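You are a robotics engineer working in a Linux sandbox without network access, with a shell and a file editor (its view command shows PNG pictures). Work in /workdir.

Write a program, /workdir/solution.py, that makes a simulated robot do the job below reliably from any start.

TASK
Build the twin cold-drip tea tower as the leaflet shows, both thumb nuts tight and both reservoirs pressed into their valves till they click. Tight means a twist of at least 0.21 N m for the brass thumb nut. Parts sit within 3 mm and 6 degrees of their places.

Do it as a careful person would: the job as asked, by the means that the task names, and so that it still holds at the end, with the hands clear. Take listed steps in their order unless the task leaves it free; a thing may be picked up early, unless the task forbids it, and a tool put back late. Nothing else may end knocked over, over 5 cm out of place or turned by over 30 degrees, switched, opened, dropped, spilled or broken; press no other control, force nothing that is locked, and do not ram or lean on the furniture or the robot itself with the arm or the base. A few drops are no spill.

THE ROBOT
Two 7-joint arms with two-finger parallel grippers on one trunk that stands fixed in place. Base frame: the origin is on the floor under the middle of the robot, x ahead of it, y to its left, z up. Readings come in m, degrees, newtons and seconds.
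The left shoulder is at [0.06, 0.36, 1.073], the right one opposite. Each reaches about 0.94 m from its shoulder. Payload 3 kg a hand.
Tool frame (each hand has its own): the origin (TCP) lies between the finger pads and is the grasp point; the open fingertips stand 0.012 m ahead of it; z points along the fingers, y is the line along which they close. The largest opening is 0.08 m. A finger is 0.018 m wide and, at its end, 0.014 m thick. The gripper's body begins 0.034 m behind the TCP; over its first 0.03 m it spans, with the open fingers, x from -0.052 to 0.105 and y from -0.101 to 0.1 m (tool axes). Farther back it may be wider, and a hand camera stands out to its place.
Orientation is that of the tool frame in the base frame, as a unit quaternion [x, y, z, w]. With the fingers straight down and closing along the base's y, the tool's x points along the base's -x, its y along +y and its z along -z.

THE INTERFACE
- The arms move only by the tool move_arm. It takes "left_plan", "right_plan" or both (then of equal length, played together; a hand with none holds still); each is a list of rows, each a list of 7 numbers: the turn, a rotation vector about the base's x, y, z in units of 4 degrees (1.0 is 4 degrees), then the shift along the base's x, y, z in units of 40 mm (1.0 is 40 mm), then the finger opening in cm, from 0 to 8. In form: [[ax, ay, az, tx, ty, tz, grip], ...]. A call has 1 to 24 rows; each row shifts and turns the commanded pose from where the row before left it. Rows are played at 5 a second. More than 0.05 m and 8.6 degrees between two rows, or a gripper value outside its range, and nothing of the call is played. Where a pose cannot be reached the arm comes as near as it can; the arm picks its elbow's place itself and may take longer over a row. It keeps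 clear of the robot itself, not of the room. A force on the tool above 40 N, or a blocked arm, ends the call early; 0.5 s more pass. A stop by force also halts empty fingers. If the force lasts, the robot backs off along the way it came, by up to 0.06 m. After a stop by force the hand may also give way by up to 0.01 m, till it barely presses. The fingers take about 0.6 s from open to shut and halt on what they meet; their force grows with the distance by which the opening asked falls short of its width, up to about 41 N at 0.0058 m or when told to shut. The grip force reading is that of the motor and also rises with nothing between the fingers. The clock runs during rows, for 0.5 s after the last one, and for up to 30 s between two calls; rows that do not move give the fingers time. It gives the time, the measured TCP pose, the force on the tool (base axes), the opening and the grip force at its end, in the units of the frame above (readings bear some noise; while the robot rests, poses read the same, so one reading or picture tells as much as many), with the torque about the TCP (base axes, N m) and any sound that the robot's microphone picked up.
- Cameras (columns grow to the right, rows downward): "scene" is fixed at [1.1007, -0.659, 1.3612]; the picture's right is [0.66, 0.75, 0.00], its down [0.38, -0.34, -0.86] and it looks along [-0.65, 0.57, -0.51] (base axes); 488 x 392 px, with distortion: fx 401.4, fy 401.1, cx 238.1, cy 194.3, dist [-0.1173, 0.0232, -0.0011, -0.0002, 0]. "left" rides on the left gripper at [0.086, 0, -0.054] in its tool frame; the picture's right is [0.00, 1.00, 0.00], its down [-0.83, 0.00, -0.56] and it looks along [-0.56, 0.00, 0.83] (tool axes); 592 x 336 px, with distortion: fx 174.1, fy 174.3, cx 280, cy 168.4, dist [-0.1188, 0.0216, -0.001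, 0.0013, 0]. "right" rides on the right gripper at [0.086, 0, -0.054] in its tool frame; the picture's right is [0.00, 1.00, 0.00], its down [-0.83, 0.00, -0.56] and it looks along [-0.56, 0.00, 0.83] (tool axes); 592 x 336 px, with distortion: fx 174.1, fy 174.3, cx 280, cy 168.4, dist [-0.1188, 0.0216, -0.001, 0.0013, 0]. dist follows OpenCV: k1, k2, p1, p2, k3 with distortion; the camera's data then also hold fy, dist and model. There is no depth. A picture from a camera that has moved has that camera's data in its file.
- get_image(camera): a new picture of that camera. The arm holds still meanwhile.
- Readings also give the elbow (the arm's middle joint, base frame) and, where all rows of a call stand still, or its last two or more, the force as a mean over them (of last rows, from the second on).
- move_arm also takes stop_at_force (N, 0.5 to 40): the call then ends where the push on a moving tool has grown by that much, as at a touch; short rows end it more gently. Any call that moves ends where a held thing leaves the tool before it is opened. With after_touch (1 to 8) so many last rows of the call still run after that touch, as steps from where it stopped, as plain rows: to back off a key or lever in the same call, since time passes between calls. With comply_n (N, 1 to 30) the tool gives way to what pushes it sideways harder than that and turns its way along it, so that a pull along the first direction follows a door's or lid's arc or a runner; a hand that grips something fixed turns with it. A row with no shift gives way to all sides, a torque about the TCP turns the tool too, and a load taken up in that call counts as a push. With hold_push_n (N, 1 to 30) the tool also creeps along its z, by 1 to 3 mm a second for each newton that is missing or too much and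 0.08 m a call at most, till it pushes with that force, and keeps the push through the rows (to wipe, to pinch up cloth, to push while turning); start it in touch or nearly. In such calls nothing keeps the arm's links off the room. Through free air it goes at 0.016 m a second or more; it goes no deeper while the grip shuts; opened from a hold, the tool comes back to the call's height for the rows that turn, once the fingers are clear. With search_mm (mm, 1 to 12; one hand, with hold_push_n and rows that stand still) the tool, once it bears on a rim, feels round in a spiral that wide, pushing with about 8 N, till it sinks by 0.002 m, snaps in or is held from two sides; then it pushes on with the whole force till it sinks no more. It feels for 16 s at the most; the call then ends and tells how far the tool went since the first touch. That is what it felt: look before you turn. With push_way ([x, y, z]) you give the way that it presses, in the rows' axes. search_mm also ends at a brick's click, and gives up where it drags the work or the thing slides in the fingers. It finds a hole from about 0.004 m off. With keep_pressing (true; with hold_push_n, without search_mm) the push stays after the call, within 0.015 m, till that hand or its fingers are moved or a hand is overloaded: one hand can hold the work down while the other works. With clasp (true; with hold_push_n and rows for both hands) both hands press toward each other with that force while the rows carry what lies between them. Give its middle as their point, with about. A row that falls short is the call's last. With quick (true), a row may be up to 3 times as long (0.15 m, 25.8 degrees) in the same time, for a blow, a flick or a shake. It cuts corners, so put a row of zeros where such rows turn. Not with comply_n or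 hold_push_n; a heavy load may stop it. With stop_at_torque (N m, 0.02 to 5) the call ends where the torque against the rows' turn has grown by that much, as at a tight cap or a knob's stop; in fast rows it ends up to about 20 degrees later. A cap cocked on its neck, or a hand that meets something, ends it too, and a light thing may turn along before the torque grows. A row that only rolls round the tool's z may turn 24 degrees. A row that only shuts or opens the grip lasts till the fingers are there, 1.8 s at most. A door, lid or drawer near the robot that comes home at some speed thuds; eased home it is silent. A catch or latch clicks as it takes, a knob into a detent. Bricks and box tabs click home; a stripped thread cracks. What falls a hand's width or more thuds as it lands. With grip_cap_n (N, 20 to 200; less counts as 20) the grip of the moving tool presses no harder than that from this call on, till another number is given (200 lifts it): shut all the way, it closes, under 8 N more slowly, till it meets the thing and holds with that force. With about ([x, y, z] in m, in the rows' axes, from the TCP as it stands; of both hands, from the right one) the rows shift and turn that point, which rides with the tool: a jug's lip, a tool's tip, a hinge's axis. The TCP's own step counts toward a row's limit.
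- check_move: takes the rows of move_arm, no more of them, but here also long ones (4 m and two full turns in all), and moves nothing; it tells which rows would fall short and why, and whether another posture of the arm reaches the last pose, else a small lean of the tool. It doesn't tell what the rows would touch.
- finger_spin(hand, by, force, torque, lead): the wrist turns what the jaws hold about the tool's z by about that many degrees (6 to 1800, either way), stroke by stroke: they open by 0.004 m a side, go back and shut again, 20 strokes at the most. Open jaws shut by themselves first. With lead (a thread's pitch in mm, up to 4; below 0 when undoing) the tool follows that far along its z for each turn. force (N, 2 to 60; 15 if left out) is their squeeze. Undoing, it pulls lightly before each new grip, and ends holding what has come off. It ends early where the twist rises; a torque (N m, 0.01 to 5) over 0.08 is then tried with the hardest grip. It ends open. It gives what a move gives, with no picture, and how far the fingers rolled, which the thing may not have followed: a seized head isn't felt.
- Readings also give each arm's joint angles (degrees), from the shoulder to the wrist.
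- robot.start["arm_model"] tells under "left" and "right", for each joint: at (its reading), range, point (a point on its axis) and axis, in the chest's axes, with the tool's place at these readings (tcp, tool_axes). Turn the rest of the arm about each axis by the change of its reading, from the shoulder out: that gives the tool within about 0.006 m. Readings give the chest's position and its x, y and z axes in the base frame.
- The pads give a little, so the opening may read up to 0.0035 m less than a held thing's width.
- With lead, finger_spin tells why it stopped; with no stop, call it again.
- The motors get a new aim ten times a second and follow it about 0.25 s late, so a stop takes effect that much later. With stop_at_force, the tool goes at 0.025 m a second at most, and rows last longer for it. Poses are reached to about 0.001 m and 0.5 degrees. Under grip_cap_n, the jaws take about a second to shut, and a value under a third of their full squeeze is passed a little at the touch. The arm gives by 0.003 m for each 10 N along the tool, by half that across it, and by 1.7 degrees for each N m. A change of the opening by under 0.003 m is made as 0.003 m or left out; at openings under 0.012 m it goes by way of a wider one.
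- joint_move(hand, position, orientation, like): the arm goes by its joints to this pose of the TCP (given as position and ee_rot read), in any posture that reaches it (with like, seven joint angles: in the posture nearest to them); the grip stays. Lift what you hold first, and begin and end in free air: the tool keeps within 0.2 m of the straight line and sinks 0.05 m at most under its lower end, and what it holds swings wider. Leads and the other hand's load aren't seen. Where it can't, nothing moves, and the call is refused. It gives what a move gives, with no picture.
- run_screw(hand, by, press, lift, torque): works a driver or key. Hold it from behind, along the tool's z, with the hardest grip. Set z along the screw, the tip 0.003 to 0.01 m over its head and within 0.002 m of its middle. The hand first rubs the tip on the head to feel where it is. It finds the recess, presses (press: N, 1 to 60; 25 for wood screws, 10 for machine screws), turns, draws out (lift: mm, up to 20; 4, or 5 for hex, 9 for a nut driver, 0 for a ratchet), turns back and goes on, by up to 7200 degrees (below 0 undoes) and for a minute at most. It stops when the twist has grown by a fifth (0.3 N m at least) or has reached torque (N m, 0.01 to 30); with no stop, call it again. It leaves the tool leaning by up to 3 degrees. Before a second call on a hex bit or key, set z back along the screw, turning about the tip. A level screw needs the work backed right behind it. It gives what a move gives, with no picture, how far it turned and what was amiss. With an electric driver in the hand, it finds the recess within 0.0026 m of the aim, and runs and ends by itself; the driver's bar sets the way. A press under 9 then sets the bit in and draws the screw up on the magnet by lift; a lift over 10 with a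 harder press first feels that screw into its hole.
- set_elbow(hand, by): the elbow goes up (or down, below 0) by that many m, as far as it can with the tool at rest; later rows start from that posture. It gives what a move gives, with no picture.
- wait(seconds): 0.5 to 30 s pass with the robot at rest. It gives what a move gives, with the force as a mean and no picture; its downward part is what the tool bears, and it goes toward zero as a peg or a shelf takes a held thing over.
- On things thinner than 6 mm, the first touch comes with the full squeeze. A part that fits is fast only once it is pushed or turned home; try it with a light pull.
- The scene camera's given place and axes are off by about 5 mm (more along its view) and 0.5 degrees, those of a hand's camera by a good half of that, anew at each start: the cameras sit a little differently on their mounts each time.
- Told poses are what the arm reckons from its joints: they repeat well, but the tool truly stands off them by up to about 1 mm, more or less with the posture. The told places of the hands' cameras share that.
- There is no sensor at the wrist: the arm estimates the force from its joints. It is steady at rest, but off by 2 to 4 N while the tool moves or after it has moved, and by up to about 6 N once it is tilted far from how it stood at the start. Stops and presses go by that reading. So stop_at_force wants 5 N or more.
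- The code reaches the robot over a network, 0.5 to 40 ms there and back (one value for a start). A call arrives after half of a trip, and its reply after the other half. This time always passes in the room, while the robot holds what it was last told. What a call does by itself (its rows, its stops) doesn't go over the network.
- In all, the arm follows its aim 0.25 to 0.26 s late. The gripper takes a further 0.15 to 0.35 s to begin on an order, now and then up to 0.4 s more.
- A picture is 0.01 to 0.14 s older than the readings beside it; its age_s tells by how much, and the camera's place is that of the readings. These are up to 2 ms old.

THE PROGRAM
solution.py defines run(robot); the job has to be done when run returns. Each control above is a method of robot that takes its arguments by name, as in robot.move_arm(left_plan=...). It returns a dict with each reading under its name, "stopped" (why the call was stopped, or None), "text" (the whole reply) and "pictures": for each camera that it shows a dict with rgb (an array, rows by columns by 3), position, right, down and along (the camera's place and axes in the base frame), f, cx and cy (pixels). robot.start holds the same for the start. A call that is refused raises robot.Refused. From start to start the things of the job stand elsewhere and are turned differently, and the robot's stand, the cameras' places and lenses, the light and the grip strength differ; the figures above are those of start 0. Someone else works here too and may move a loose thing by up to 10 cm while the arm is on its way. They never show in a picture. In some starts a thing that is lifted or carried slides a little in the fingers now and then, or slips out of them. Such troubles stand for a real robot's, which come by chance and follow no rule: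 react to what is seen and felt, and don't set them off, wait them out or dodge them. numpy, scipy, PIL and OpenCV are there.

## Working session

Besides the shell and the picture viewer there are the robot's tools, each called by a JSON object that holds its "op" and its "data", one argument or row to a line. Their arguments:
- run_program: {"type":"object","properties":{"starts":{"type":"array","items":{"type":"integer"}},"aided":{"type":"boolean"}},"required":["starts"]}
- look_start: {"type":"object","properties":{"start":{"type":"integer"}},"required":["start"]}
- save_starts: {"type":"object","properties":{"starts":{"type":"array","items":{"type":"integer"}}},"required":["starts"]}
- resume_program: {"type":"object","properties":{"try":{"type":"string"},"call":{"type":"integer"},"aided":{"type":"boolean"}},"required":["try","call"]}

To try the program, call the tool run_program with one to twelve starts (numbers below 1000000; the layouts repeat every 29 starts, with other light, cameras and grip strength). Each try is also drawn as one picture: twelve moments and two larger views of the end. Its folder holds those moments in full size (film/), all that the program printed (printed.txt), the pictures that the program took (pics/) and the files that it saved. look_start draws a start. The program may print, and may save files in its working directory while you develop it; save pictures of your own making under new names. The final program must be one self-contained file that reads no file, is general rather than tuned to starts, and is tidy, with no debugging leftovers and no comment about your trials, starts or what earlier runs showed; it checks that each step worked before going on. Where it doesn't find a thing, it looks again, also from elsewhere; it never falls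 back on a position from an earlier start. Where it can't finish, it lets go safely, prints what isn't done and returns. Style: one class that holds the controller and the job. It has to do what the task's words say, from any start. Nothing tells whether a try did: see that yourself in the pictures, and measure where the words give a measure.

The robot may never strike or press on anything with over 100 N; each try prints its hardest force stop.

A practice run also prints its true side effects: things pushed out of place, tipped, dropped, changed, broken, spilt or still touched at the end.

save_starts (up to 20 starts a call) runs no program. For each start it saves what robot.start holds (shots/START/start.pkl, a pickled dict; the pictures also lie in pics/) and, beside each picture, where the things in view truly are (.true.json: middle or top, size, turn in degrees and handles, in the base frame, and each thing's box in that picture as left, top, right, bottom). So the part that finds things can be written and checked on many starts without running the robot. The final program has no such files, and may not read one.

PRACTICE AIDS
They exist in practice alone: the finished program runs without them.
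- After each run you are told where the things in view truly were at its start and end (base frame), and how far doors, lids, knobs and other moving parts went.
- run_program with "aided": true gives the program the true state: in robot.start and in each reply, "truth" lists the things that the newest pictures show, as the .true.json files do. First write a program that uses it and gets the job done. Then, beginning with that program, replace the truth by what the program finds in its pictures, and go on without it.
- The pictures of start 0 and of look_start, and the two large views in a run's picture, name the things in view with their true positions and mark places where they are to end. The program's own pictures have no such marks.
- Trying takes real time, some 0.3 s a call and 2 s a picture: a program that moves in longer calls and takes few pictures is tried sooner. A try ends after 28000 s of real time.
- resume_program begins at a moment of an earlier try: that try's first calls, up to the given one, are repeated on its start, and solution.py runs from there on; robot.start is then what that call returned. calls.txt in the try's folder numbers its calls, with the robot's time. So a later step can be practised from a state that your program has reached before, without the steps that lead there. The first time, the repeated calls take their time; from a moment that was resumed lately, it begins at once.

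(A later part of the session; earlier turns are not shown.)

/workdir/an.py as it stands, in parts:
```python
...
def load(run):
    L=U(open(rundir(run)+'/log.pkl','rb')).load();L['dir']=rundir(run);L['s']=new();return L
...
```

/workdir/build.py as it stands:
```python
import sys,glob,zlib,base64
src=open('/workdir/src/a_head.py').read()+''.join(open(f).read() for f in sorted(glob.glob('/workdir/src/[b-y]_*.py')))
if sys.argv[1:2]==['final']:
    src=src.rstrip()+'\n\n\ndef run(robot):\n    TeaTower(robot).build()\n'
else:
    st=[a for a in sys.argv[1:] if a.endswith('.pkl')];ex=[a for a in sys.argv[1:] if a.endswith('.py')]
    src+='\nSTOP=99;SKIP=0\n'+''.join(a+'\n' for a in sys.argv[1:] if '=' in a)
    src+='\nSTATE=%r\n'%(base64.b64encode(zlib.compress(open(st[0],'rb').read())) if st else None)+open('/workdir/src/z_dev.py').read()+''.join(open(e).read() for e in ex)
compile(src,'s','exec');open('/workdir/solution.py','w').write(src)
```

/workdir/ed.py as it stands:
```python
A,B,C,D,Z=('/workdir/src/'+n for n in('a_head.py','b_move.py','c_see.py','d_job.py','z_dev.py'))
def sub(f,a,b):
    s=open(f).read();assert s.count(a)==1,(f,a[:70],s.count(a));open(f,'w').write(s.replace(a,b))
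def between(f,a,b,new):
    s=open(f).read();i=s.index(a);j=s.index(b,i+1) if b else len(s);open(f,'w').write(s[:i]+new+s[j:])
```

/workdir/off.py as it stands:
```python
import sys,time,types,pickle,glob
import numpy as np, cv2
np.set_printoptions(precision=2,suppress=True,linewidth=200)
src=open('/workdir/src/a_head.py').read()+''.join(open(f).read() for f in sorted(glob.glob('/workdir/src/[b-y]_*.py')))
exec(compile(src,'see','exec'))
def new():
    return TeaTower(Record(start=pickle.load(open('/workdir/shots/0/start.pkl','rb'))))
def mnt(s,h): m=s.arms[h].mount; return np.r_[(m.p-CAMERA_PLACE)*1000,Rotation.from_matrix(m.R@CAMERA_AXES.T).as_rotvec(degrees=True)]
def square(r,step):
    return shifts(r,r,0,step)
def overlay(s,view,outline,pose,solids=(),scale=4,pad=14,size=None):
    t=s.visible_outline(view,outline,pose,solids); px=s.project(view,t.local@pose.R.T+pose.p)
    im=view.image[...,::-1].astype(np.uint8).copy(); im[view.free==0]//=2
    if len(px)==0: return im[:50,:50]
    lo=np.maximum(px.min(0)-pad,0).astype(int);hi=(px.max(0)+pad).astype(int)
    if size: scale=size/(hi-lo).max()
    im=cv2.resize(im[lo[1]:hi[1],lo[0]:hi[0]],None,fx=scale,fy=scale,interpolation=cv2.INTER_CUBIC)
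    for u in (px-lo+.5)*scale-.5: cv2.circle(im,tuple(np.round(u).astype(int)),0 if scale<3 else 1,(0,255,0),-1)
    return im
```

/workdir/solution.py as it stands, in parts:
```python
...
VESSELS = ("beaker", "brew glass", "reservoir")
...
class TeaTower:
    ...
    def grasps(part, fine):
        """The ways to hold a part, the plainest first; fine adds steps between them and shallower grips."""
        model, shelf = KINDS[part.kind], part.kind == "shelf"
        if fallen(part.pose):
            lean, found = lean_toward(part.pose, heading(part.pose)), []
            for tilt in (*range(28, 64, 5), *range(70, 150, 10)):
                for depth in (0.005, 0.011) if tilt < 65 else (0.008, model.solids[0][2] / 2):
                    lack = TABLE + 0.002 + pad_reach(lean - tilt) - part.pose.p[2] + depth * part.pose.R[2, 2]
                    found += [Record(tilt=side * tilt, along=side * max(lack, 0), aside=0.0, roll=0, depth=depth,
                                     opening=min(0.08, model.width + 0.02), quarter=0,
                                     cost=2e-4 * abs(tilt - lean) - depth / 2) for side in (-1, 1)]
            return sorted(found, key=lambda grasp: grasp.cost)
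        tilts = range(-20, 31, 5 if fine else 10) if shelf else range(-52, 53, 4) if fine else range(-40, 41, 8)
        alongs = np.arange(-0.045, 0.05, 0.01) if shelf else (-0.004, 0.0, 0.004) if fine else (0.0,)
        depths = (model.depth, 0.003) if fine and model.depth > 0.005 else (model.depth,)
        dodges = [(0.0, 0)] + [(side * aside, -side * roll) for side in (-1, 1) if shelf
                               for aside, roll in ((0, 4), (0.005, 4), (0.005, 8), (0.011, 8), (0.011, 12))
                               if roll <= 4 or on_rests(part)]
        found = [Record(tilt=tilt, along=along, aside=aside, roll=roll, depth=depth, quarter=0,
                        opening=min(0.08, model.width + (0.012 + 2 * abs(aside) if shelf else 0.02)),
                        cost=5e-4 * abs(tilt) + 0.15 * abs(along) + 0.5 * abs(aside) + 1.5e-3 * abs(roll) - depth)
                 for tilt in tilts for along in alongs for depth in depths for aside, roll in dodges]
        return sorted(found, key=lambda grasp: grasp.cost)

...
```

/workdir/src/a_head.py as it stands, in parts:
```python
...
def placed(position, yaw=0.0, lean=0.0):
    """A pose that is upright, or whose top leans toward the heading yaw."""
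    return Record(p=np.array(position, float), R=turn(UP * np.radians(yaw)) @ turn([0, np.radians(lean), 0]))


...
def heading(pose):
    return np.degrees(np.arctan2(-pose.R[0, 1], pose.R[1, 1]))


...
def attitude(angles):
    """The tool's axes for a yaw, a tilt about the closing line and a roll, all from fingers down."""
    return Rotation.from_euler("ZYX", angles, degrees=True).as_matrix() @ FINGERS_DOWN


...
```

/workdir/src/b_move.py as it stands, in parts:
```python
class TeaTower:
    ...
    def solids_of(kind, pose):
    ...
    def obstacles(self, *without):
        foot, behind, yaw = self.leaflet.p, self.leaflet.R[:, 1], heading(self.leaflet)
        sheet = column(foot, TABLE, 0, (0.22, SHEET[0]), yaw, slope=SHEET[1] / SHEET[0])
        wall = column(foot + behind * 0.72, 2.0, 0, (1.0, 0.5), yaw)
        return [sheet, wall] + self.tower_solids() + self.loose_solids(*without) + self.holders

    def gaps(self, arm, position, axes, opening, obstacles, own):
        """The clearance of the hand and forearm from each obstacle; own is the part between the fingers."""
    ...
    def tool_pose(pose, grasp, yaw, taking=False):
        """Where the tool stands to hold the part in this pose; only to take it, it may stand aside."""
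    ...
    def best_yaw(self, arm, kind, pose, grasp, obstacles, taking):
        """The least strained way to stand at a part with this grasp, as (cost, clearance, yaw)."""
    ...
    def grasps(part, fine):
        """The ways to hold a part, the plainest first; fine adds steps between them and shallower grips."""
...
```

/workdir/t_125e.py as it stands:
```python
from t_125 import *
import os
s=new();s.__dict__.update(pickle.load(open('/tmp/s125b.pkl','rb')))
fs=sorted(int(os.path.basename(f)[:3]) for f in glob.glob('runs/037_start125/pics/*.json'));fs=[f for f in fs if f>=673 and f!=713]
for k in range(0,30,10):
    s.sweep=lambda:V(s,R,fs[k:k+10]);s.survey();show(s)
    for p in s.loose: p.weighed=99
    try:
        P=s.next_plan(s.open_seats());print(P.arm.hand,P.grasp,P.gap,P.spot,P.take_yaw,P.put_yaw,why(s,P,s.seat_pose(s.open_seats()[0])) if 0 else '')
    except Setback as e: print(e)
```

View /tmp/m.png

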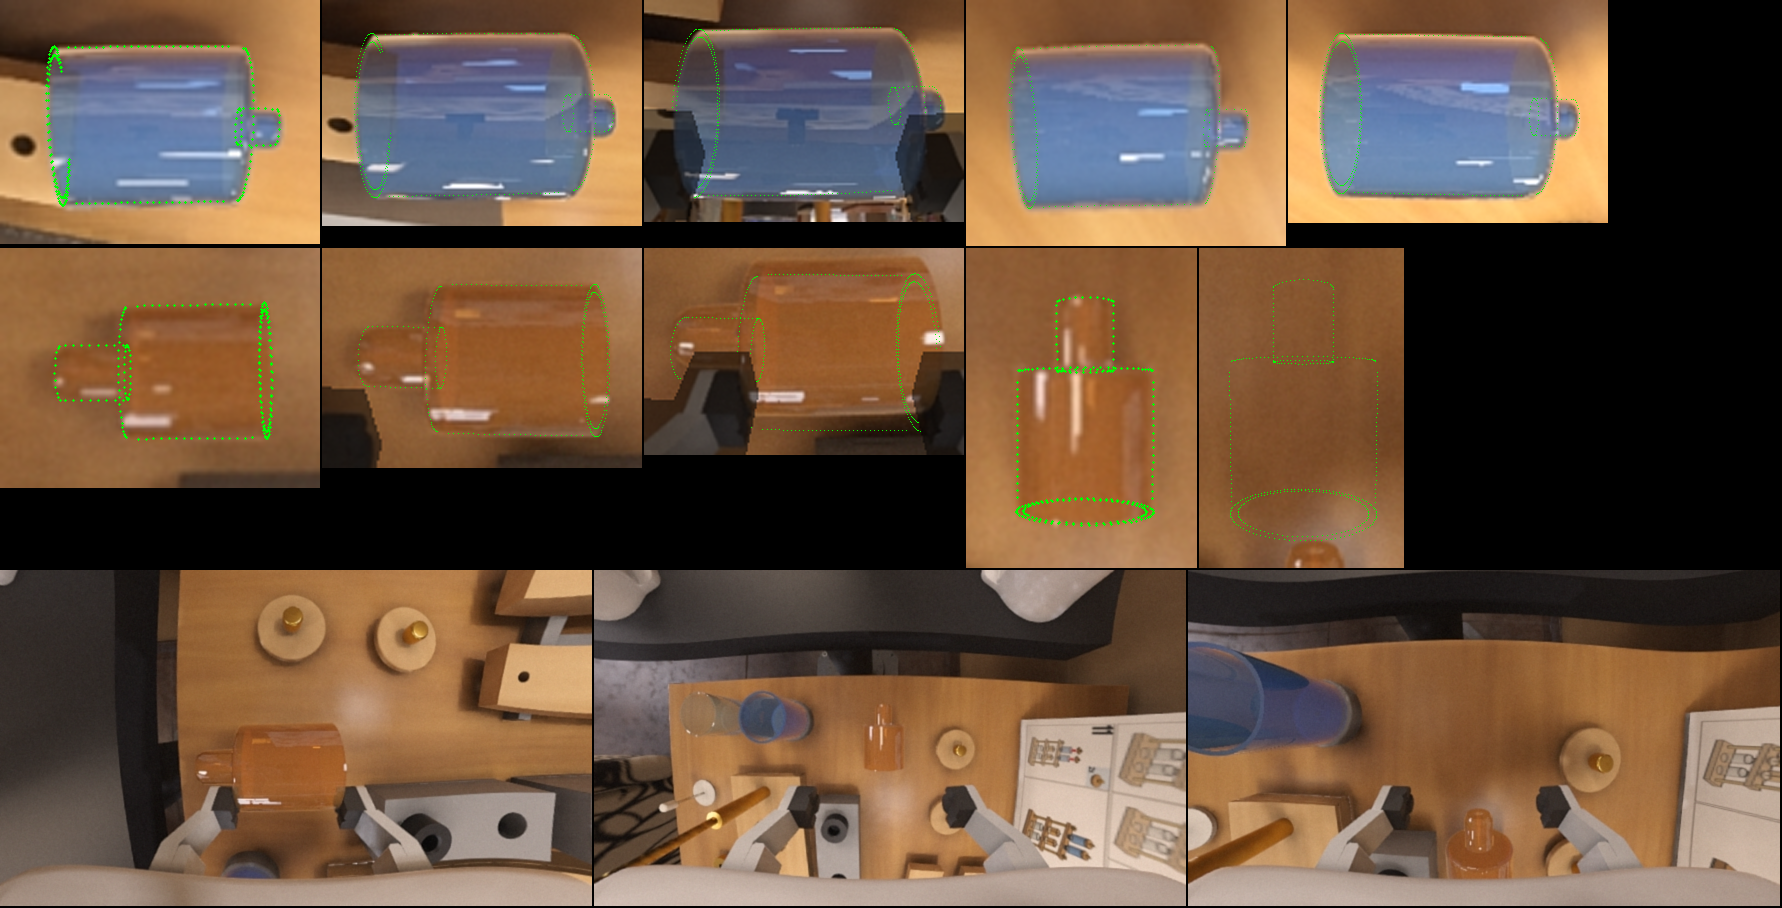

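```bash
cd /workdir; export OMP_NUM_THREADS=1; pkill -f t_plan.py; cat /tmp/reh.txt | tail -n +15; n=$(wc -l < /tmp/reh.txt); python t_plan.py $(seq $n 2 28) > /tmp/a.txt 2>&1 & (python t_plan.py $(seq $((n+1)) 2 28); sed -i 's/range(0,30,10)/range(0,20,10)/; s/^fs=/s.arms={h:Record(**{**vars(a),"body":new().arms[h].body}) for h,a in s.arms.items()}\nfs=/' t_125e.py; python t_125e.py) > /tmp/b.txt 2>&1; wait; cat /tmp/a.txt /tmp/b.txt
```

```text
14  [@0 nut:r,t-16,g8 [ 596. -170.]->[ 800. -100.]] shel:l,t0,a25,s0,r0,g5 shel:l,t0,a5,s0,r0,g5 nut:r,t32,g7 nut:r,t32,g7 T60
16  <T [904. -90.] yaw58 pt[ 12.  51. -44.] ob32[ 813. -120.   28.  824.]> beak:r,t-46 shallow,g0 shel:l,t0,a45,s0,r0,g5 spac:l,t-40,g10 shel:l,t0,a-35,s0,r0,g4 nut:r,t-24,g7 T33
18  shel:l,t-2,a35,s0,r0 shallow,g4 spac:r,t-40,g10 shel:l,t14,a45,s-5,r6 shallow,g4 nut:r,t-8,g7 nut:r,t-24,g7 T26
20  shel:l,t0,a35,s0,r0,g5 shel:l,t-22,a-45,s5,r-4 shallow,g5 nut:r,t-24,g7 lid:l,t40,g11 T28
22  shel:l,t0,a25,s0,r0,g5 filt:r,t-40,g6 shel:l,t0,a-5,s0,r0,g5 nut:r,t-16,g7 lid:l,t40,g11 T24
24  shel:l,t0,a25,s0,r0,g5 shel:l,t0,a-45,s0,r0,g5 nut:r,t32,g7 T26
26  shel:l,t-2,a45,s0,r0 shallow,g5 shel:l,t16,a25,s-5,r4 shallow,g6 nut:r,t-8,g7 nut:r,t32,g7 T26
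28  shel:l,t0,a25,s0,r0,g5 filt:r,t-40,g5 shel:l,t0,a45,s0,r0,g5 nut:r,t-8,g7 T23
15  shel:l,t0,a25,s0,r0,g5 shel:l,t-10,a-45,s-5,r4,g24 nut:r,t-16,g7 T23
17  shel:l,t0,a35,s0,r0,g5 shel:l,t0,a-5,s0,r0,g5 nut:r,t-16,g7 T25
19  shel:l,t0,a25,s0,r0,g5 shel:l,t0,a-5,s0,r0,g5 nut:r,t32,g7 T25
21  shel:l,t8,a25,s0,r2 shallow,g6 shel:l,t0,a-5,s0,r0,g5 nut:l,t16,g7 nut:r,t32,g7 lid:l,t40,g11 T25
23  shel:l,t0,a25,s0,r0,g5 shel:l,t0,a-5,s0,r0,g5 nut:r,t-8,g7 nut:r,t32,g7 T28
25  shel:l,t0,a35,s0,r0,g5 shel:l,t10,a45,s0,r0,g3 nut:r,t-24,g7 nut:r,t24,g7 T28
27  shel:l,t0,a45,s0,r0,g5 shel:l,t16,a5,s5,r-2 shallow,g6 nut:r,t32,g7 T32
lid(338,213,767|h-0 q0.75) lid(441,207,767|h-0 q0.81) rese~(706,15,768|h91 q0.54)
left namespace(tilt=-58, along=0, aside=0.0, roll=0, depth=0.011, opening=0.076, quarter=0, cost=np.float64(0.001113106633973536)) -0.0011541295051574708 None 91.35157287375387 -73.8679331653841 
lid(338,213,767|h-0 q0.79) lid(441,207,767|h-0 q0.75) rese~(706,15,768|h91 q0.53)
left namespace(tilt=58, along=0, aside=0.0, roll=0, depth=0.011, opening=0.076, quarter=0, cost=np.float64(0.0008426354073663286)) 0.0019836201146245 None -88.62511605134668 -129.86186744866737 
```

```bash
cd /workdir; cat > t_125f.py <<'E'
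from t_125 import *
s=new();arms=s.arms;s.__dict__.update(pickle.load(open('/tmp/s125b.pkl','rb')));s.arms=arms
part=[p for p in s.loose if p.kind=='reservoir'][0];ob=np.float32(s.obstacles(part));print(s.tower.p,heading(s.tower))
for x,y,h in ((.706,.015,91.35),(.707,.015,90.5),(.7055,.0155,91.4)):
  part.pose=placed([x,y,.768],h,90);res=[]
  for g in s.grasps(part,True):
    for arm in s.arms.values():
        c,gap,yaw=s.best_yaw(arm,'reservoir',part.pose,g,ob,True)
        if gap>-0.006:
            p,a=s.tool_pose(part.pose,g,yaw,True);G=s.gaps(arm,p,attitude(a),g.opening,ob,s.solids_of('reservoir',part.pose));k=G.argmin()
            res.append((round(gap*1e3,1),arm.hand,g.tilt,g.depth,round(yaw),(ob[k][[0,1,6,7]]*1e3).round() if k<len(ob) else 'own'))
  print(x,y,h);[print('  ',r) for r in sorted(res,key=lambda r:-r[0])[:7]]
E
OMP_NUM_THREADS=1 python t_125f.py
```

```text
[ 0.51 -0.06  0.77] 1.2462009862862542
0.706 0.015 91.35
   (np.float64(1.8), 'left', 58, 0.011, -89, array([656.,  50.,   0., 777.], dtype=float32))
   (np.float64(0.4), 'left', -58, 0.011, 91, array([656.,  50.,   0., 777.], dtype=float32))
   (np.float64(-1.4), 'left', -63, 0.005, 91, array([656.,  50.,   0., 777.], dtype=float32))
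   (np.float64(-1.4), 'left', 63, 0.005, -89, array([656.,  50.,   0., 777.], dtype=float32))
   (np.float64(-2.7), 'left', -58, 0.005, 91, array([656.,  50.,   0., 777.], dtype=float32))
   (np.float64(-2.7), 'left', 58, 0.005, -89, array([656.,  50.,   0., 777.], dtype=float32))
   (np.float64(-3.8), 'left', -53, 0.005, 91, array([656.,  50.,   0., 777.], dtype=float32))
0.707 0.015 90.5
   (np.float64(1.2), 'left', 58, 0.011, -90, array([656.,  50.,   0., 777.], dtype=float32))
   (np.float64(0.4), 'left', -58, 0.011, 90, array([656.,  50.,   0., 777.], dtype=float32))
   (np.float64(-1.7), 'left', -63, 0.005, 90, array([656.,  50.,   0., 777.], dtype=float32))
   (np.float64(-1.7), 'left', 63, 0.005, -90, array([656.,  50.,   0., 777.], dtype=float32))
   (np.float64(-2.8), 'left', -58, 0.005, 90, array([656.,  50.,   0., 777.], dtype=float32))
   (np.float64(-2.8), 'left', 58, 0.005, -90, array([656.,  50.,   0., 777.], dtype=float32))
   (np.float64(-3.4), 'left', -63, 0.011, 90, array([512., -61.,   0., 974.], dtype=float32))
0.7055 0.0155 91.4
   (np.float64(1.4), 'left', 58, 0.011, -89, array([656.,  50.,   0., 777.], dtype=float32))
   (np.float64(0.4), 'left', -58, 0.011, 91, array([656.,  50.,   0., 777.], dtype=float32))
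   (np.float64(-1.6), 'left', -63, 0.005, 91, array([656.,  50.,   0., 777.], dtype=float32))
   (np.float64(-1.6), 'left', 63, 0.005, -89, array([656.,  50.,   0., 777.], dtype=float32))
   (np.float64(-2.8), 'left', -58, 0.005, 91, array([656.,  50.,   0., 777.], dtype=float32))
   (np.float64(-2.8), 'left', 58, 0.005, -89, array([656.,  50.,   0., 777.], dtype=float32))
   (np.float64(-3.7), 'left', -63, 0.011, 91, array([512., -61.,   0., 974.], dtype=float32))
```

```bash
cd /workdir; python - <<'E'
from ed import *
sub(B,'''                    found += [Record(tilt=side * tilt, along=side * max(lack, 0), aside=0.0, roll=0, depth=depth,
                                     opening=min(0.08, model.width + 0.02), quarter=0,
                                     cost=2e-4 * abs(tilt - lean) - depth / 2) for side in (-1, 1)]
''','''                    found += [Record(tilt=side * tilt, along=side * max(lack, high), aside=0.0, roll=0, depth=depth,
                                     opening=min(0.08, model.width + 0.02), quarter=0,
                                     cost=2e-4 * abs(tilt - lean) - depth / 2 + high)
                              for side in (-1, 1) for high in ((0.0, 0.004) if part.kind in VESSELS else (0.0,))]
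''')
sub(B,'''        """The ways to hold a part, the plainest first; fine adds steps between them and shallower grips."""
''','''        """The ways to hold a part across its axis, the plainest first; fine adds steps between and shallower grips."""
''')
E
export OMP_NUM_THREADS=1; python t_125e.py > /tmp/a.txt 2>&1 & timeout 70 python t_fall.py 1 4 reservoir; wait; cat /tmp/a.txt; python build.py final; cp solution.py final_v3.py; cp -r src src_v12; diff final_v2.py final_v3.py; awk 'length>120' solution.py | wc -l; python -m pyflakes solution.py 2>&1 | head
```

```text
L13 reservoir at [ 531. -192.] yaw 173: [rese r t-20 g3 -> [ 769. -226.] bed -140] [rese r t63 g15 -> seat] T28
L27 reservoir at [217. -74.] yaw -151: [rese l t-48 g16 -> seat] T1
L24 reservoir at [702. -19.] yaw 167: [rese l t30 g22 -> [498. 186.] bed -20] [rese l t-58 g13 -> seat] T27
lid(338,213,767|h-0 q0.75) lid(441,207,767|h-0 q0.81) rese~(706,15,768|h91 q0.54)
left namespace(tilt=-58, along=-0.004, aside=0.0, roll=0, depth=0.011, opening=0.076, quarter=0, cost=np.float64(0.005113106633973536)) 0.0028452229499816893 None 91.35157287375387 -17.86793316538411 
lid(338,213,767|h-0 q0.79) lid(441,207,767|h-0 q0.75) rese~(706,15,768|h91 q0.53)
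left namespace(tilt=-58, along=-0.004, aside=0.0, roll=0, depth=0.011, opening=0.076, quarter=0, cost=np.float64(0.004842635407366329)) 0.004131764061748981 None 91.37488394865332 -17.86186744866736 
206a207,215
> def middle_of(kind, pose):
>     return pose.p - pose.R[:, 2] * KINDS[kind].solids[-1][2] / 2
> 
> 
> def span(kind, grasp):
>     """How wide the part is between the fingers."""
>     return KINDS[kind].solids[0][2] if grasp.quarter else KINDS[kind].width
> 
> 
334a344
>             beads([0], [0], np.linspace(-0.185, -0.245, 4), 0.046),
622a633,635
>         if grasp.quarter:
>             angles = np.array([yaw, grasp.tilt, 0.0])
>             return pose.p - grasp.along * pose.R[:, 2] - grasp.depth * attitude(angles)[:, 2], angles
637c650
<         opening, own = grasp.opening if taking else KINDS[kind].width + 0.01, self.solids_of(kind, pose)
---
>         opening, own = grasp.opening if taking else span(kind, grasp) + 0.01, self.solids_of(kind, pose)
641,642c654,657
<         yaws = [yaw for yaw in yaws
<                 if abs(arm.side * (yaw - bearing) + 46) < 175 and abs(grasp.tilt + lean_toward(pose, yaw)) < 65]
---
>         if grasp.quarter:
>             yaws = yaws[::2] + grasp.quarter
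>         yaws = [yaw for yaw in yaws if abs(arm.side * (yaw - bearing) + 46) < 175
>                 and (grasp.quarter or abs(grasp.tilt + lean_toward(pose, yaw)) < 65)]
650c665
<         """The ways to hold a part, the plainest first; fine adds steps between them and shallower grips."""
---
>         """The ways to hold a part across its axis, the plainest first; fine adds steps between and shallower grips."""
657,659c672,675
<                     found += [Record(tilt=side * tilt, along=side * max(lack, 0), aside=0.0, roll=0, depth=depth,
<                                      opening=min(0.08, model.width + 0.02), cost=2e-4 * abs(tilt - lean) - depth / 2)
<                               for side in (-1, 1)]
---
>                     found += [Record(tilt=side * tilt, along=side * max(lack, high), aside=0.0, roll=0, depth=depth,
>                                      opening=min(0.08, model.width + 0.02), quarter=0,
>                                      cost=2e-4 * abs(tilt - lean) - depth / 2 + high)
>                               for side in (-1, 1) for high in ((0.0, 0.004) if part.kind in VESSELS else (0.0,))]
667c683
<         found = [Record(tilt=tilt, along=along, aside=aside, roll=roll, depth=depth,
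---
>         found = [Record(tilt=tilt, along=along, aside=aside, roll=roll, depth=depth, quarter=0,
672a689,696
>     @staticmethod
>     def endwise_grasps(part):
>         """The ways to pinch a lying vessel between mouth and bottom, with the hand a quarter turn from its axis."""
>         radius, _, length = KINDS[part.kind].solids[0]
>         return [Record(tilt=tilt, along=length / 2, aside=0.0, roll=0, depth=radius - 0.002, quarter=quarter,
>                        opening=min(0.08, length + 0.02), cost=0.02 + 2e-4 * abs(tilt))
>                 for tilt in range(-50, 51, 10) for quarter in (-90, 90) if part.kind in VESSELS]
> 
686c710
<                     key = (arm.hand, grasp.tilt, grasp.along, grasp.roll, grasp.depth)
---
>                     key = (arm.hand, grasp.tilt, grasp.along, grasp.roll, grasp.depth, grasp.quarter)
775c799,803
<         moves = [self.plan([part], [bed]) for bed in beds]
---
>         obstacles = np.float32(self.obstacles(part))
>         grasps = [grasp for grasp in self.grasps(part, True) + self.endwise_grasps(part)
>                   if any(self.best_yaw(arm, part.kind, part.pose, grasp, obstacles, True)[1] > TIGHT_GAP
>                          for arm in self.arms.values())]
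>         moves = [self.plan([part], [bed], grasps=grasps) for bed in beds if grasps]
793c821
<             hook = Record(tilt=tilt, along=0.0, aside=0.0, roll=0, depth=-0.005, opening=2 * SEAT_X - 0.014)
---
>             hook = Record(tilt=tilt, along=0.0, aside=0.0, roll=0, depth=-0.005, quarter=0, opening=2 * SEAT_X - 0.014)
1226c1254,1255
<         pose = self.locate(kind, self.nearest_views(views, guess.p, 4), guess, reach)
---
>         place, screens = (middle_of(kind, guess), self.holders) if fallen(guess) else (guess.p, ())
>         pose = self.locate(kind, self.nearest_views(views, place, 4), guess, reach, screens)
1259,1263c1288,1298
<         """The share of a fallen part's axis that shows these colours."""
<         depths = np.linspace(0.003, KINDS[part.kind].solids[-1][2] - 0.003, 20)
<         axis, views = part.pose.p - np.outer(depths, part.pose.R[:, 2]), self.nearest_views(views, part.pose.p, 3)
<         return sum(self.sample(np.float32(self.colour_shares(view)[name]), self.project(view, axis)).mean()
<                    for view in views for name in colours.split()) / 3
---
>         """The share of a fallen part's axis that shows these colours; a neck tells its ends apart and counts twice."""
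>         solids, axis = KINDS[part.kind].solids, part.pose.R[:, 2]
>         spans = [solids[k][1:] for k in (0, 1, 1)] if part.kind in IN_HOLDERS else [(0, solids[-1][2])]
>         points = part.pose.p - np.array([np.linspace(a + 0.003, b - 0.003, 20) for a, b in spans])[..., None] * axis
>         coloured, shown = 0.0, 1.0
>         for view in self.nearest_views(views, middle_of(part.kind, part.pose), 6):
>             pixels = self.project(view, points)
>             free = self.sample(view.free, pixels, cv2.INTER_NEAREST)
>             share = sum(self.colour_shares(view)[name].astype(np.float32) for name in colours.split())
>             coloured, shown = coloured + (free * self.sample(share, pixels)).sum(1), shown + free.sum(1)
>         return np.prod(coloured / shown)
1300c1335
<         arm.opening = plan.grasp.opening
---
>         arm.opening, solids = plan.grasp.opening, solids + (self.holders if fallen(part.pose) else [])
1330c1365
<         if abs(width - KINDS[part.kind].width) > 0.004:
---
>         if abs(width - span(part.kind, plan.grasp)) > 0.004:
1334c1369
<         arm.held = self.measure_grip(arm, part, self.look(arm), plan.take_yaw)
---
>         arm.held = self.measure_grip(plan, self.look(arm))
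1337c1372
<     def measure_grip(self, arm, part, view, yaw):
---
>     def measure_grip(self, plan, view):
1339c1374,1375
<         axes = placed(UP, arm.angles[0], lean_toward(part.pose, arm.angles[0])).R
---
>         part, grasp, yaw = plan.part, plan.grasp, plan.arm.angles[0]
>         axes = placed(UP, yaw - grasp.quarter, lean_toward(part.pose, yaw - grasp.quarter)).R
1340a1377
>         grip.p[1] -= np.sign(grasp.quarter) * grasp.along
1345c1382
<         return Record(kind=part.kind, part=part, yaw=yaw, grip=grip,
---
>         return Record(kind=part.kind, part=part, yaw=plan.take_yaw, grasp=grasp, grip=grip,
1360c1397
<         if abs(self.reading[arm.hand + "_grip_width"] - KINDS[part.kind].width) > 0.004:
---
>         if abs(self.reading[arm.hand + "_grip_width"] - span(part.kind, arm.held.grasp)) > 0.004:
1407c1444,1446
<         if arm.held.kind == "shelf" or fallen(goal):
---
>         if arm.held.grasp.quarter:
>             angles[1:] = arm.held.grasp.tilt, 0
>         elif arm.held.kind == "shelf" or fallen(goal):
1475c1514
<         self.release(arm, KINDS[part.kind].width)
---
>         self.release(arm, span(part.kind, arm.held.grasp))
0
python3.13: No module named pyflakes
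```

```bash
cd /workdir && cmp final_v3.py solution.py && echo same && python -c "import ast;ast.parse(open('solution.py').read());print('ok')" && wc -l solution.py
```

```text
same
ok
1770 solution.py
```

{"op": "run_program", "data": {
  "starts": [127,129]
}}

```text
start 127: the program ran to its end; ended at 1414 s after 800 calls; force stops 0; side effects: none; picture: runs/040_start127/film.png
truly, at the start (base frame, m): tower base middle [0.566, -0.056, 0.865], turned -4.0 degrees; tower shelf middle [0.643, 0.164, 0.759], turned -4.0 degrees; glass beaker middle [0.346, -0.214, 0.773], turned 113.0 degrees; amber brew glass middle [0.586, 0.057, 0.791], turned 0.0 degrees; white filter middle [0.433, -0.176, 0.772], turned 75.0 degrees; brass spacer middle [0.749, 0.0, 0.786], turned 12.0 degrees; black drip valve middle [0.496, 0.056, 0.77], turned 0.0 degrees; wooden lid middle [0.389, 0.068, 0.754], turned -63.0 degrees; tower shelf middle [0.649, 0.25, 0.759], turned -4.0 degrees; glass beaker middle [0.805, -0.211, 0.773], turned -106.0 degrees; amber brew glass middle [0.684, 0.063, 0.791], turned 0.0 degrees; white filter middle [0.723, -0.198, 0.772], turned 72.0 degrees; brass spacer middle [0.734, -0.04, 0.786], turned -6.0 degrees; black drip valve middle [0.774, 0.064, 0.77], turned 0.0 degrees; wooden lid middle [0.444, 0.166, 0.754], turned -21.0 degrees; brass thumb nut middle [0.594, -0.168, 0.748], turned 65.0 degrees
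truly, at the end (base frame, m): tower base middle [0.567, -0.057, 0.865], turned -5.0 degrees; tower shelf middle [0.567, -0.058, 0.966], turned -5.0 degrees; glass beaker middle [0.524, -0.053, 0.794], turned 170.0 degrees; amber brew glass middle [0.608, -0.062, 0.882], turned 28.0 degrees; white filter middle [0.523, -0.055, 0.904], turned 81.0 degrees; brass spacer middle [0.455, -0.048, 0.913], turned 54.0 degrees; black drip valve middle [0.526, -0.055, 0.968], turned 28.0 degrees; wooden lid middle [0.526, -0.055, 1.063], turned -94.0 degrees; tower shelf middle [0.566, -0.057, 0.859], turned -5.0 degrees; glass beaker middle [0.609, -0.061, 0.794], turned 81.0 degrees; amber brew glass middle [0.524, -0.054, 0.882], turned 4.0 degrees; white filter middle [0.608, -0.062, 0.904], turned 106.0 degrees; brass spacer middle [0.679, -0.067, 0.913], turned 25.0 degrees; black drip valve middle [0.609, -0.061, 0.968], turned 34.0 degrees; wooden lid middle [0.609, -0.061, 1.063], turned -32.0 degrees; brass thumb nut middle [0.678, -0.066, 0.982], turned -52.0 degrees
A beaker stands in its seat.
A beaker stands in its seat.
Setback: the shelf slipped out of the fingers.
A shelf stands in its seat.
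A brew glass stands in its seat.
A brew glass stands in its seat.
A filter stands in its seat.
A filter stands in its seat.
A spacer stands in its seat.
Setback: the spacer slipped out of the fingers.
A spacer stands in its seat.
A shelf stands in its seat.
Setback: the nut slipped out of the fingers.
A nut stands in its seat.
The nut bears a twist of 0.31 N m.
A nut stands in its seat.
The nut bears a twist of 0.34 N m.
A valve stands in its seat.
A valve stands in its seat.
The reservoir clicked.
A reservoir stands in its seat.
The reservoir clicked.
A reservoir stands in its seat.
A lid stands in its seat.
A lid stands in its seat.
The tower is built.

start 129: the program ran to its end; ended at 1308 s after 688 calls; force stops 0; side effects: none; picture: runs/040_start129/film.png
truly, at the start (base frame, m): tower base middle [0.503, -0.077, 0.865], turned 2.0 degrees; tower shelf middle [0.592, 0.162, 0.759], turned 6.0 degrees; glass beaker middle [0.283, -0.175, 0.773], turned 164.0 degrees; amber brew glass middle [0.497, 0.035, 0.791], turned 2.0 degrees; white filter middle [0.391, -0.193, 0.772], turned 61.0 degrees; brass spacer middle [0.685, -0.037, 0.786], turned -12.0 degrees; black drip valve middle [0.407, 0.031, 0.77], turned 2.0 degrees; wooden lid middle [0.325, 0.135, 0.754], turned 151.0 degrees; tower shelf middle [0.583, 0.247, 0.759], turned 6.0 degrees; glass beaker middle [0.863, -0.173, 0.773], turned 104.0 degrees; amber brew glass middle [0.65, 0.065, 0.791], turned -4.0 degrees; white filter middle [0.84, 0.052, 0.772], turned -18.0 degrees; brass spacer middle [0.772, -0.062, 0.786], turned 2.0 degrees; black drip valve middle [0.74, 0.06, 0.77], turned -4.0 degrees; wooden lid middle [0.305, 0.021, 0.754], turned -76.0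 degrees; brass thumb nut middle [0.637, -0.19, 0.748], turned 68.0 degrees
truly, at the end (base frame, m): tower base middle [0.503, -0.078, 0.865], turned 1.0 degrees; tower shelf middle [0.504, -0.078, 0.859], turned -178.0 degrees; glass beaker middle [0.46, -0.079, 0.794], turned -173.0 degrees; amber brew glass middle [0.461, -0.079, 0.882], turned 20.0 degrees; white filter middle [0.461, -0.08, 0.904], turned 53.0 degrees; brass spacer middle [0.615, -0.075, 0.913], turned -52.0 degrees; black drip valve middle [0.546, -0.077, 0.968], turned 10.0 degrees; wooden lid middle [0.462, -0.078, 1.063], turned 144.0 degrees; tower shelf middle [0.504, -0.078, 0.966], turned 2.0 degrees; glass beaker middle [0.545, -0.076, 0.794], turned -122.0 degrees; amber brew glass middle [0.546, -0.077, 0.882], turned -11.0 degrees; white filter middle [0.546, -0.076, 0.904], turned -39.0 degrees; brass spacer middle [0.391, -0.081, 0.913], turned 19.0 degrees; black drip valve middle [0.462, -0.079, 0.968], turned -47.0 degrees; wooden lid middle [0.546, -0.078, 1.063], turned -119.0 degrees; brass thumb nut middle [0.615, -0.075, 0.982], turned 128.0 degrees
A beaker stands in its seat.
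A beaker stands in its seat.
A shelf stands in its seat.
A brew glass stands in its seat.
A brew glass stands in its seat.
A filter stands in its seat.
A filter stands in its seat.
A spacer stands in its seat.
A spacer stands in its seat.
A shelf stands in its seat.
A nut stands in its seat.
The nut bears a twist of 0.31 N m.
A nut stands in its seat.
The nut bears a twist of 0.43 N m.
A valve stands in its seat.
A valve stands in its seat.
The reservoir clicked.
A reservoir stands in its seat.
The reservoir clicked.
A reservoir stands in its seat.
A lid stands in its seat.
A lid stands in its seat.
The tower is built.
```

View /workdir/runs/040_start127/film.png

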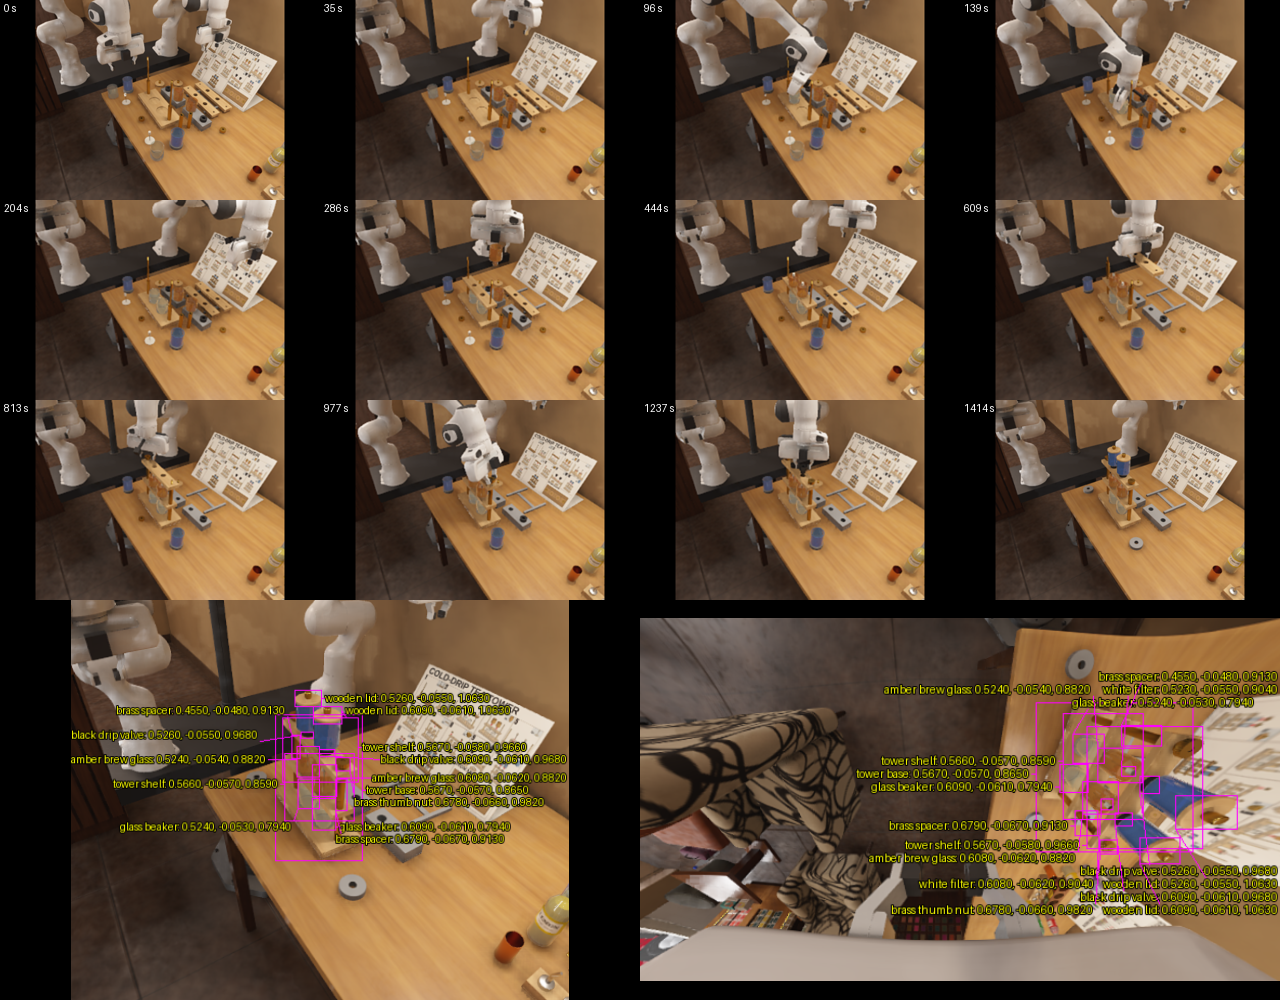

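View /workdir/runs/040_start129/film.png

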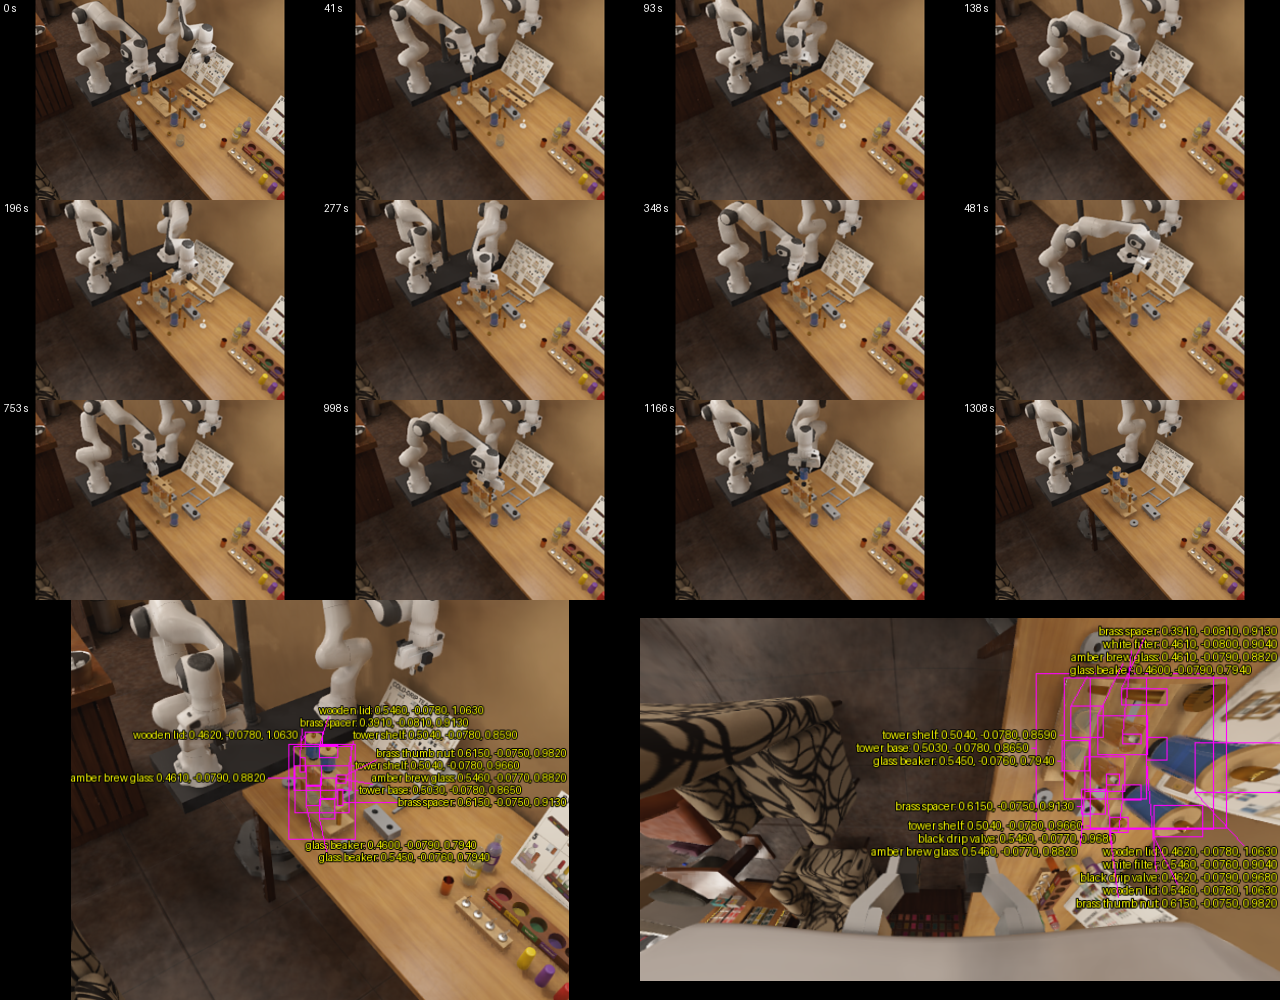

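{"op": "run_program", "data": {
  "starts": [133,135]
}}

```text
start 133: the program ran to its end; ended at 1297 s after 692 calls; force stops 0; side effects: none; picture: runs/041_start133/film.png
truly, at the start (base frame, m): tower base middle [0.515, -0.07, 0.865], turned 1.0 degrees; tower shelf middle [0.644, 0.146, 0.759], turned -11.0 degrees; glass beaker middle [0.32, 0.154, 0.773], turned 9.0 degrees; amber brew glass middle [0.481, 0.047, 0.791], turned 4.0 degrees; white filter middle [0.523, -0.219, 0.772], turned 11.0 degrees; brass spacer middle [0.697, -0.038, 0.786], turned -8.0 degrees; black drip valve middle [0.392, 0.041, 0.77], turned 4.0 degrees; wooden lid middle [0.296, 0.049, 0.754], turned -3.0 degrees; tower shelf middle [0.66, 0.23, 0.759], turned -11.0 degrees; glass beaker middle [0.805, -0.064, 0.773], turned -51.0 degrees; amber brew glass middle [0.616, 0.039, 0.791], turned 0.0 degrees; white filter middle [0.629, -0.206, 0.772], turned 153.0 degrees; brass spacer middle [0.763, 0.044, 0.786], turned 13.0 degrees; black drip valve middle [0.706, 0.039, 0.77], turned 0.0 degrees; wooden lid middle [0.434, 0.218, 0.754], turned -165.0 degrees; brass thumb nut middle [0.392, -0.182, 0.748], turned 13.0 degrees
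truly, at the end (base frame, m): tower base middle [0.514, -0.07, 0.865], turned 1.0 degrees; tower shelf middle [0.514, -0.07, 0.966], turned 1.0 degrees; glass beaker middle [0.472, -0.072, 0.794], turned -8.0 degrees; amber brew glass middle [0.555, -0.07, 0.882], turned 19.0 degrees; white filter middle [0.47, -0.07, 0.904], turned 29.0 degrees; brass spacer middle [0.626, -0.069, 0.913], turned 87.0 degrees; black drip valve middle [0.473, -0.07, 0.968], turned 0.0 degrees; wooden lid middle [0.556, -0.07, 1.063], turned -32.0 degrees; tower shelf middle [0.513, -0.07, 0.859], turned 1.0 degrees; glass beaker middle [0.555, -0.07, 0.794], turned -18.0 degrees; amber brew glass middle [0.471, -0.07, 0.882], turned 24.0 degrees; white filter middle [0.555, -0.071, 0.904], turned 152.0 degrees; brass spacer middle [0.402, -0.071, 0.913], turned -15.0 degrees; black drip valve middle [0.557, -0.07, 0.968], turned -74.0 degrees; wooden lid middle [0.472, -0.069, 1.063], turned 170.0 degrees; brass thumb nut middle [0.402, -0.071, 0.982], turned -13.0 degrees
A beaker stands in its seat.
A beaker stands in its seat.
A shelf stands in its seat.
A brew glass stands in its seat.
A brew glass stands in its seat.
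A filter stands in its seat.
A filter stands in its seat.
A spacer stands in its seat.
A spacer stands in its seat.
A shelf stands in its seat.
A nut stands in its seat.
The nut bears a twist of 0.38 N m.
A nut stands in its seat.
The nut bears a twist of 0.43 N m.
A valve stands in its seat.
A valve stands in its seat.
The reservoir clicked.
A reservoir stands in its seat.
The reservoir clicked.
A reservoir stands in its seat.
A lid stands in its seat.
A lid stands in its seat.
The tower is built.

start 135: the program ran to its end; ended at 1299 s after 701 calls; force stops 0; side effects: none; picture: runs/041_start135/film.png
truly, at the start (base frame, m): tower base middle [0.498, -0.063, 0.865], turned -1.0 degrees; tower shelf middle [0.67, 0.156, 0.759], turned -6.0 degrees; glass beaker middle [0.298, -0.193, 0.773], turned 35.0 degrees; amber brew glass middle [0.517, 0.045, 0.791], turned -4.0 degrees; white filter middle [0.409, -0.218, 0.772], turned 85.0 degrees; brass spacer middle [0.576, 0.022, 0.786], turned -25.0 degrees; black drip valve middle [0.427, 0.051, 0.77], turned -4.0 degrees; wooden lid middle [0.448, 0.187, 0.754], turned -126.0 degrees; tower shelf middle [0.678, 0.242, 0.759], turned -6.0 degrees; glass beaker middle [0.822, -0.195, 0.773], turned 164.0 degrees; amber brew glass middle [0.637, 0.055, 0.791], turned -1.0 degrees; white filter middle [0.72, -0.127, 0.772], turned -88.0 degrees; brass spacer middle [0.789, -0.046, 0.786], turned -10.0 degrees; black drip valve middle [0.727, 0.054, 0.77], turned -1.0 degrees; wooden lid middle [0.345, 0.208, 0.754], turned -139.0 degrees; brass thumb nut middle [0.524, -0.174, 0.748], turned -64.0 degrees
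truly, at the end (base frame, m): tower base middle [0.498, -0.063, 0.865], turned -1.0 degrees; tower shelf middle [0.498, -0.063, 0.966], turned -2.0 degrees; glass beaker middle [0.455, -0.062, 0.794], turned 25.0 degrees; amber brew glass middle [0.54, -0.065, 0.882], turned 17.0 degrees; white filter middle [0.455, -0.063, 0.904], turned 100.0 degrees; brass spacer middle [0.386, -0.06, 0.913], turned -4.0 degrees; black drip valve middle [0.456, -0.062, 0.968], turned 9.0 degrees; wooden lid middle [0.54, -0.065, 1.063], turned -143.0 degrees; tower shelf middle [0.498, -0.063, 0.859], turned -2.0 degrees; glass beaker middle [0.539, -0.063, 0.794], turned 12.0 degrees; amber brew glass middle [0.456, -0.062, 0.882], turned -67.0 degrees; white filter middle [0.539, -0.065, 0.904], turned -126.0 degrees; brass spacer middle [0.61, -0.066, 0.913], turned 52.0 degrees; black drip valve middle [0.54, -0.064, 0.968], turned 63.0 degrees; wooden lid middle [0.455, -0.062, 1.063], turned -157.0 degrees; brass thumb nut middle [0.386, -0.06, 0.982], turned -2.0 degrees
A beaker stands in its seat.
A beaker stands in its seat.
A shelf stands in its seat.
A brew glass stands in its seat.
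A brew glass stands in its seat.
A filter stands in its seat.
Setback: the filter is not where it was.
A filter stands in its seat.
A spacer stands in its seat.
A spacer stands in its seat.
A shelf stands in its seat.
A nut stands in its seat.
The nut bears a twist of 0.30 N m.
A nut stands in its seat.
The nut bears a twist of 0.37 N m.
A valve stands in its seat.
A valve stands in its seat.
The reservoir clicked.
A reservoir stands in its seat.
The reservoir clicked.
A reservoir stands in its seat.
A lid stands in its seat.
A lid stands in its seat.
The tower is built.
```

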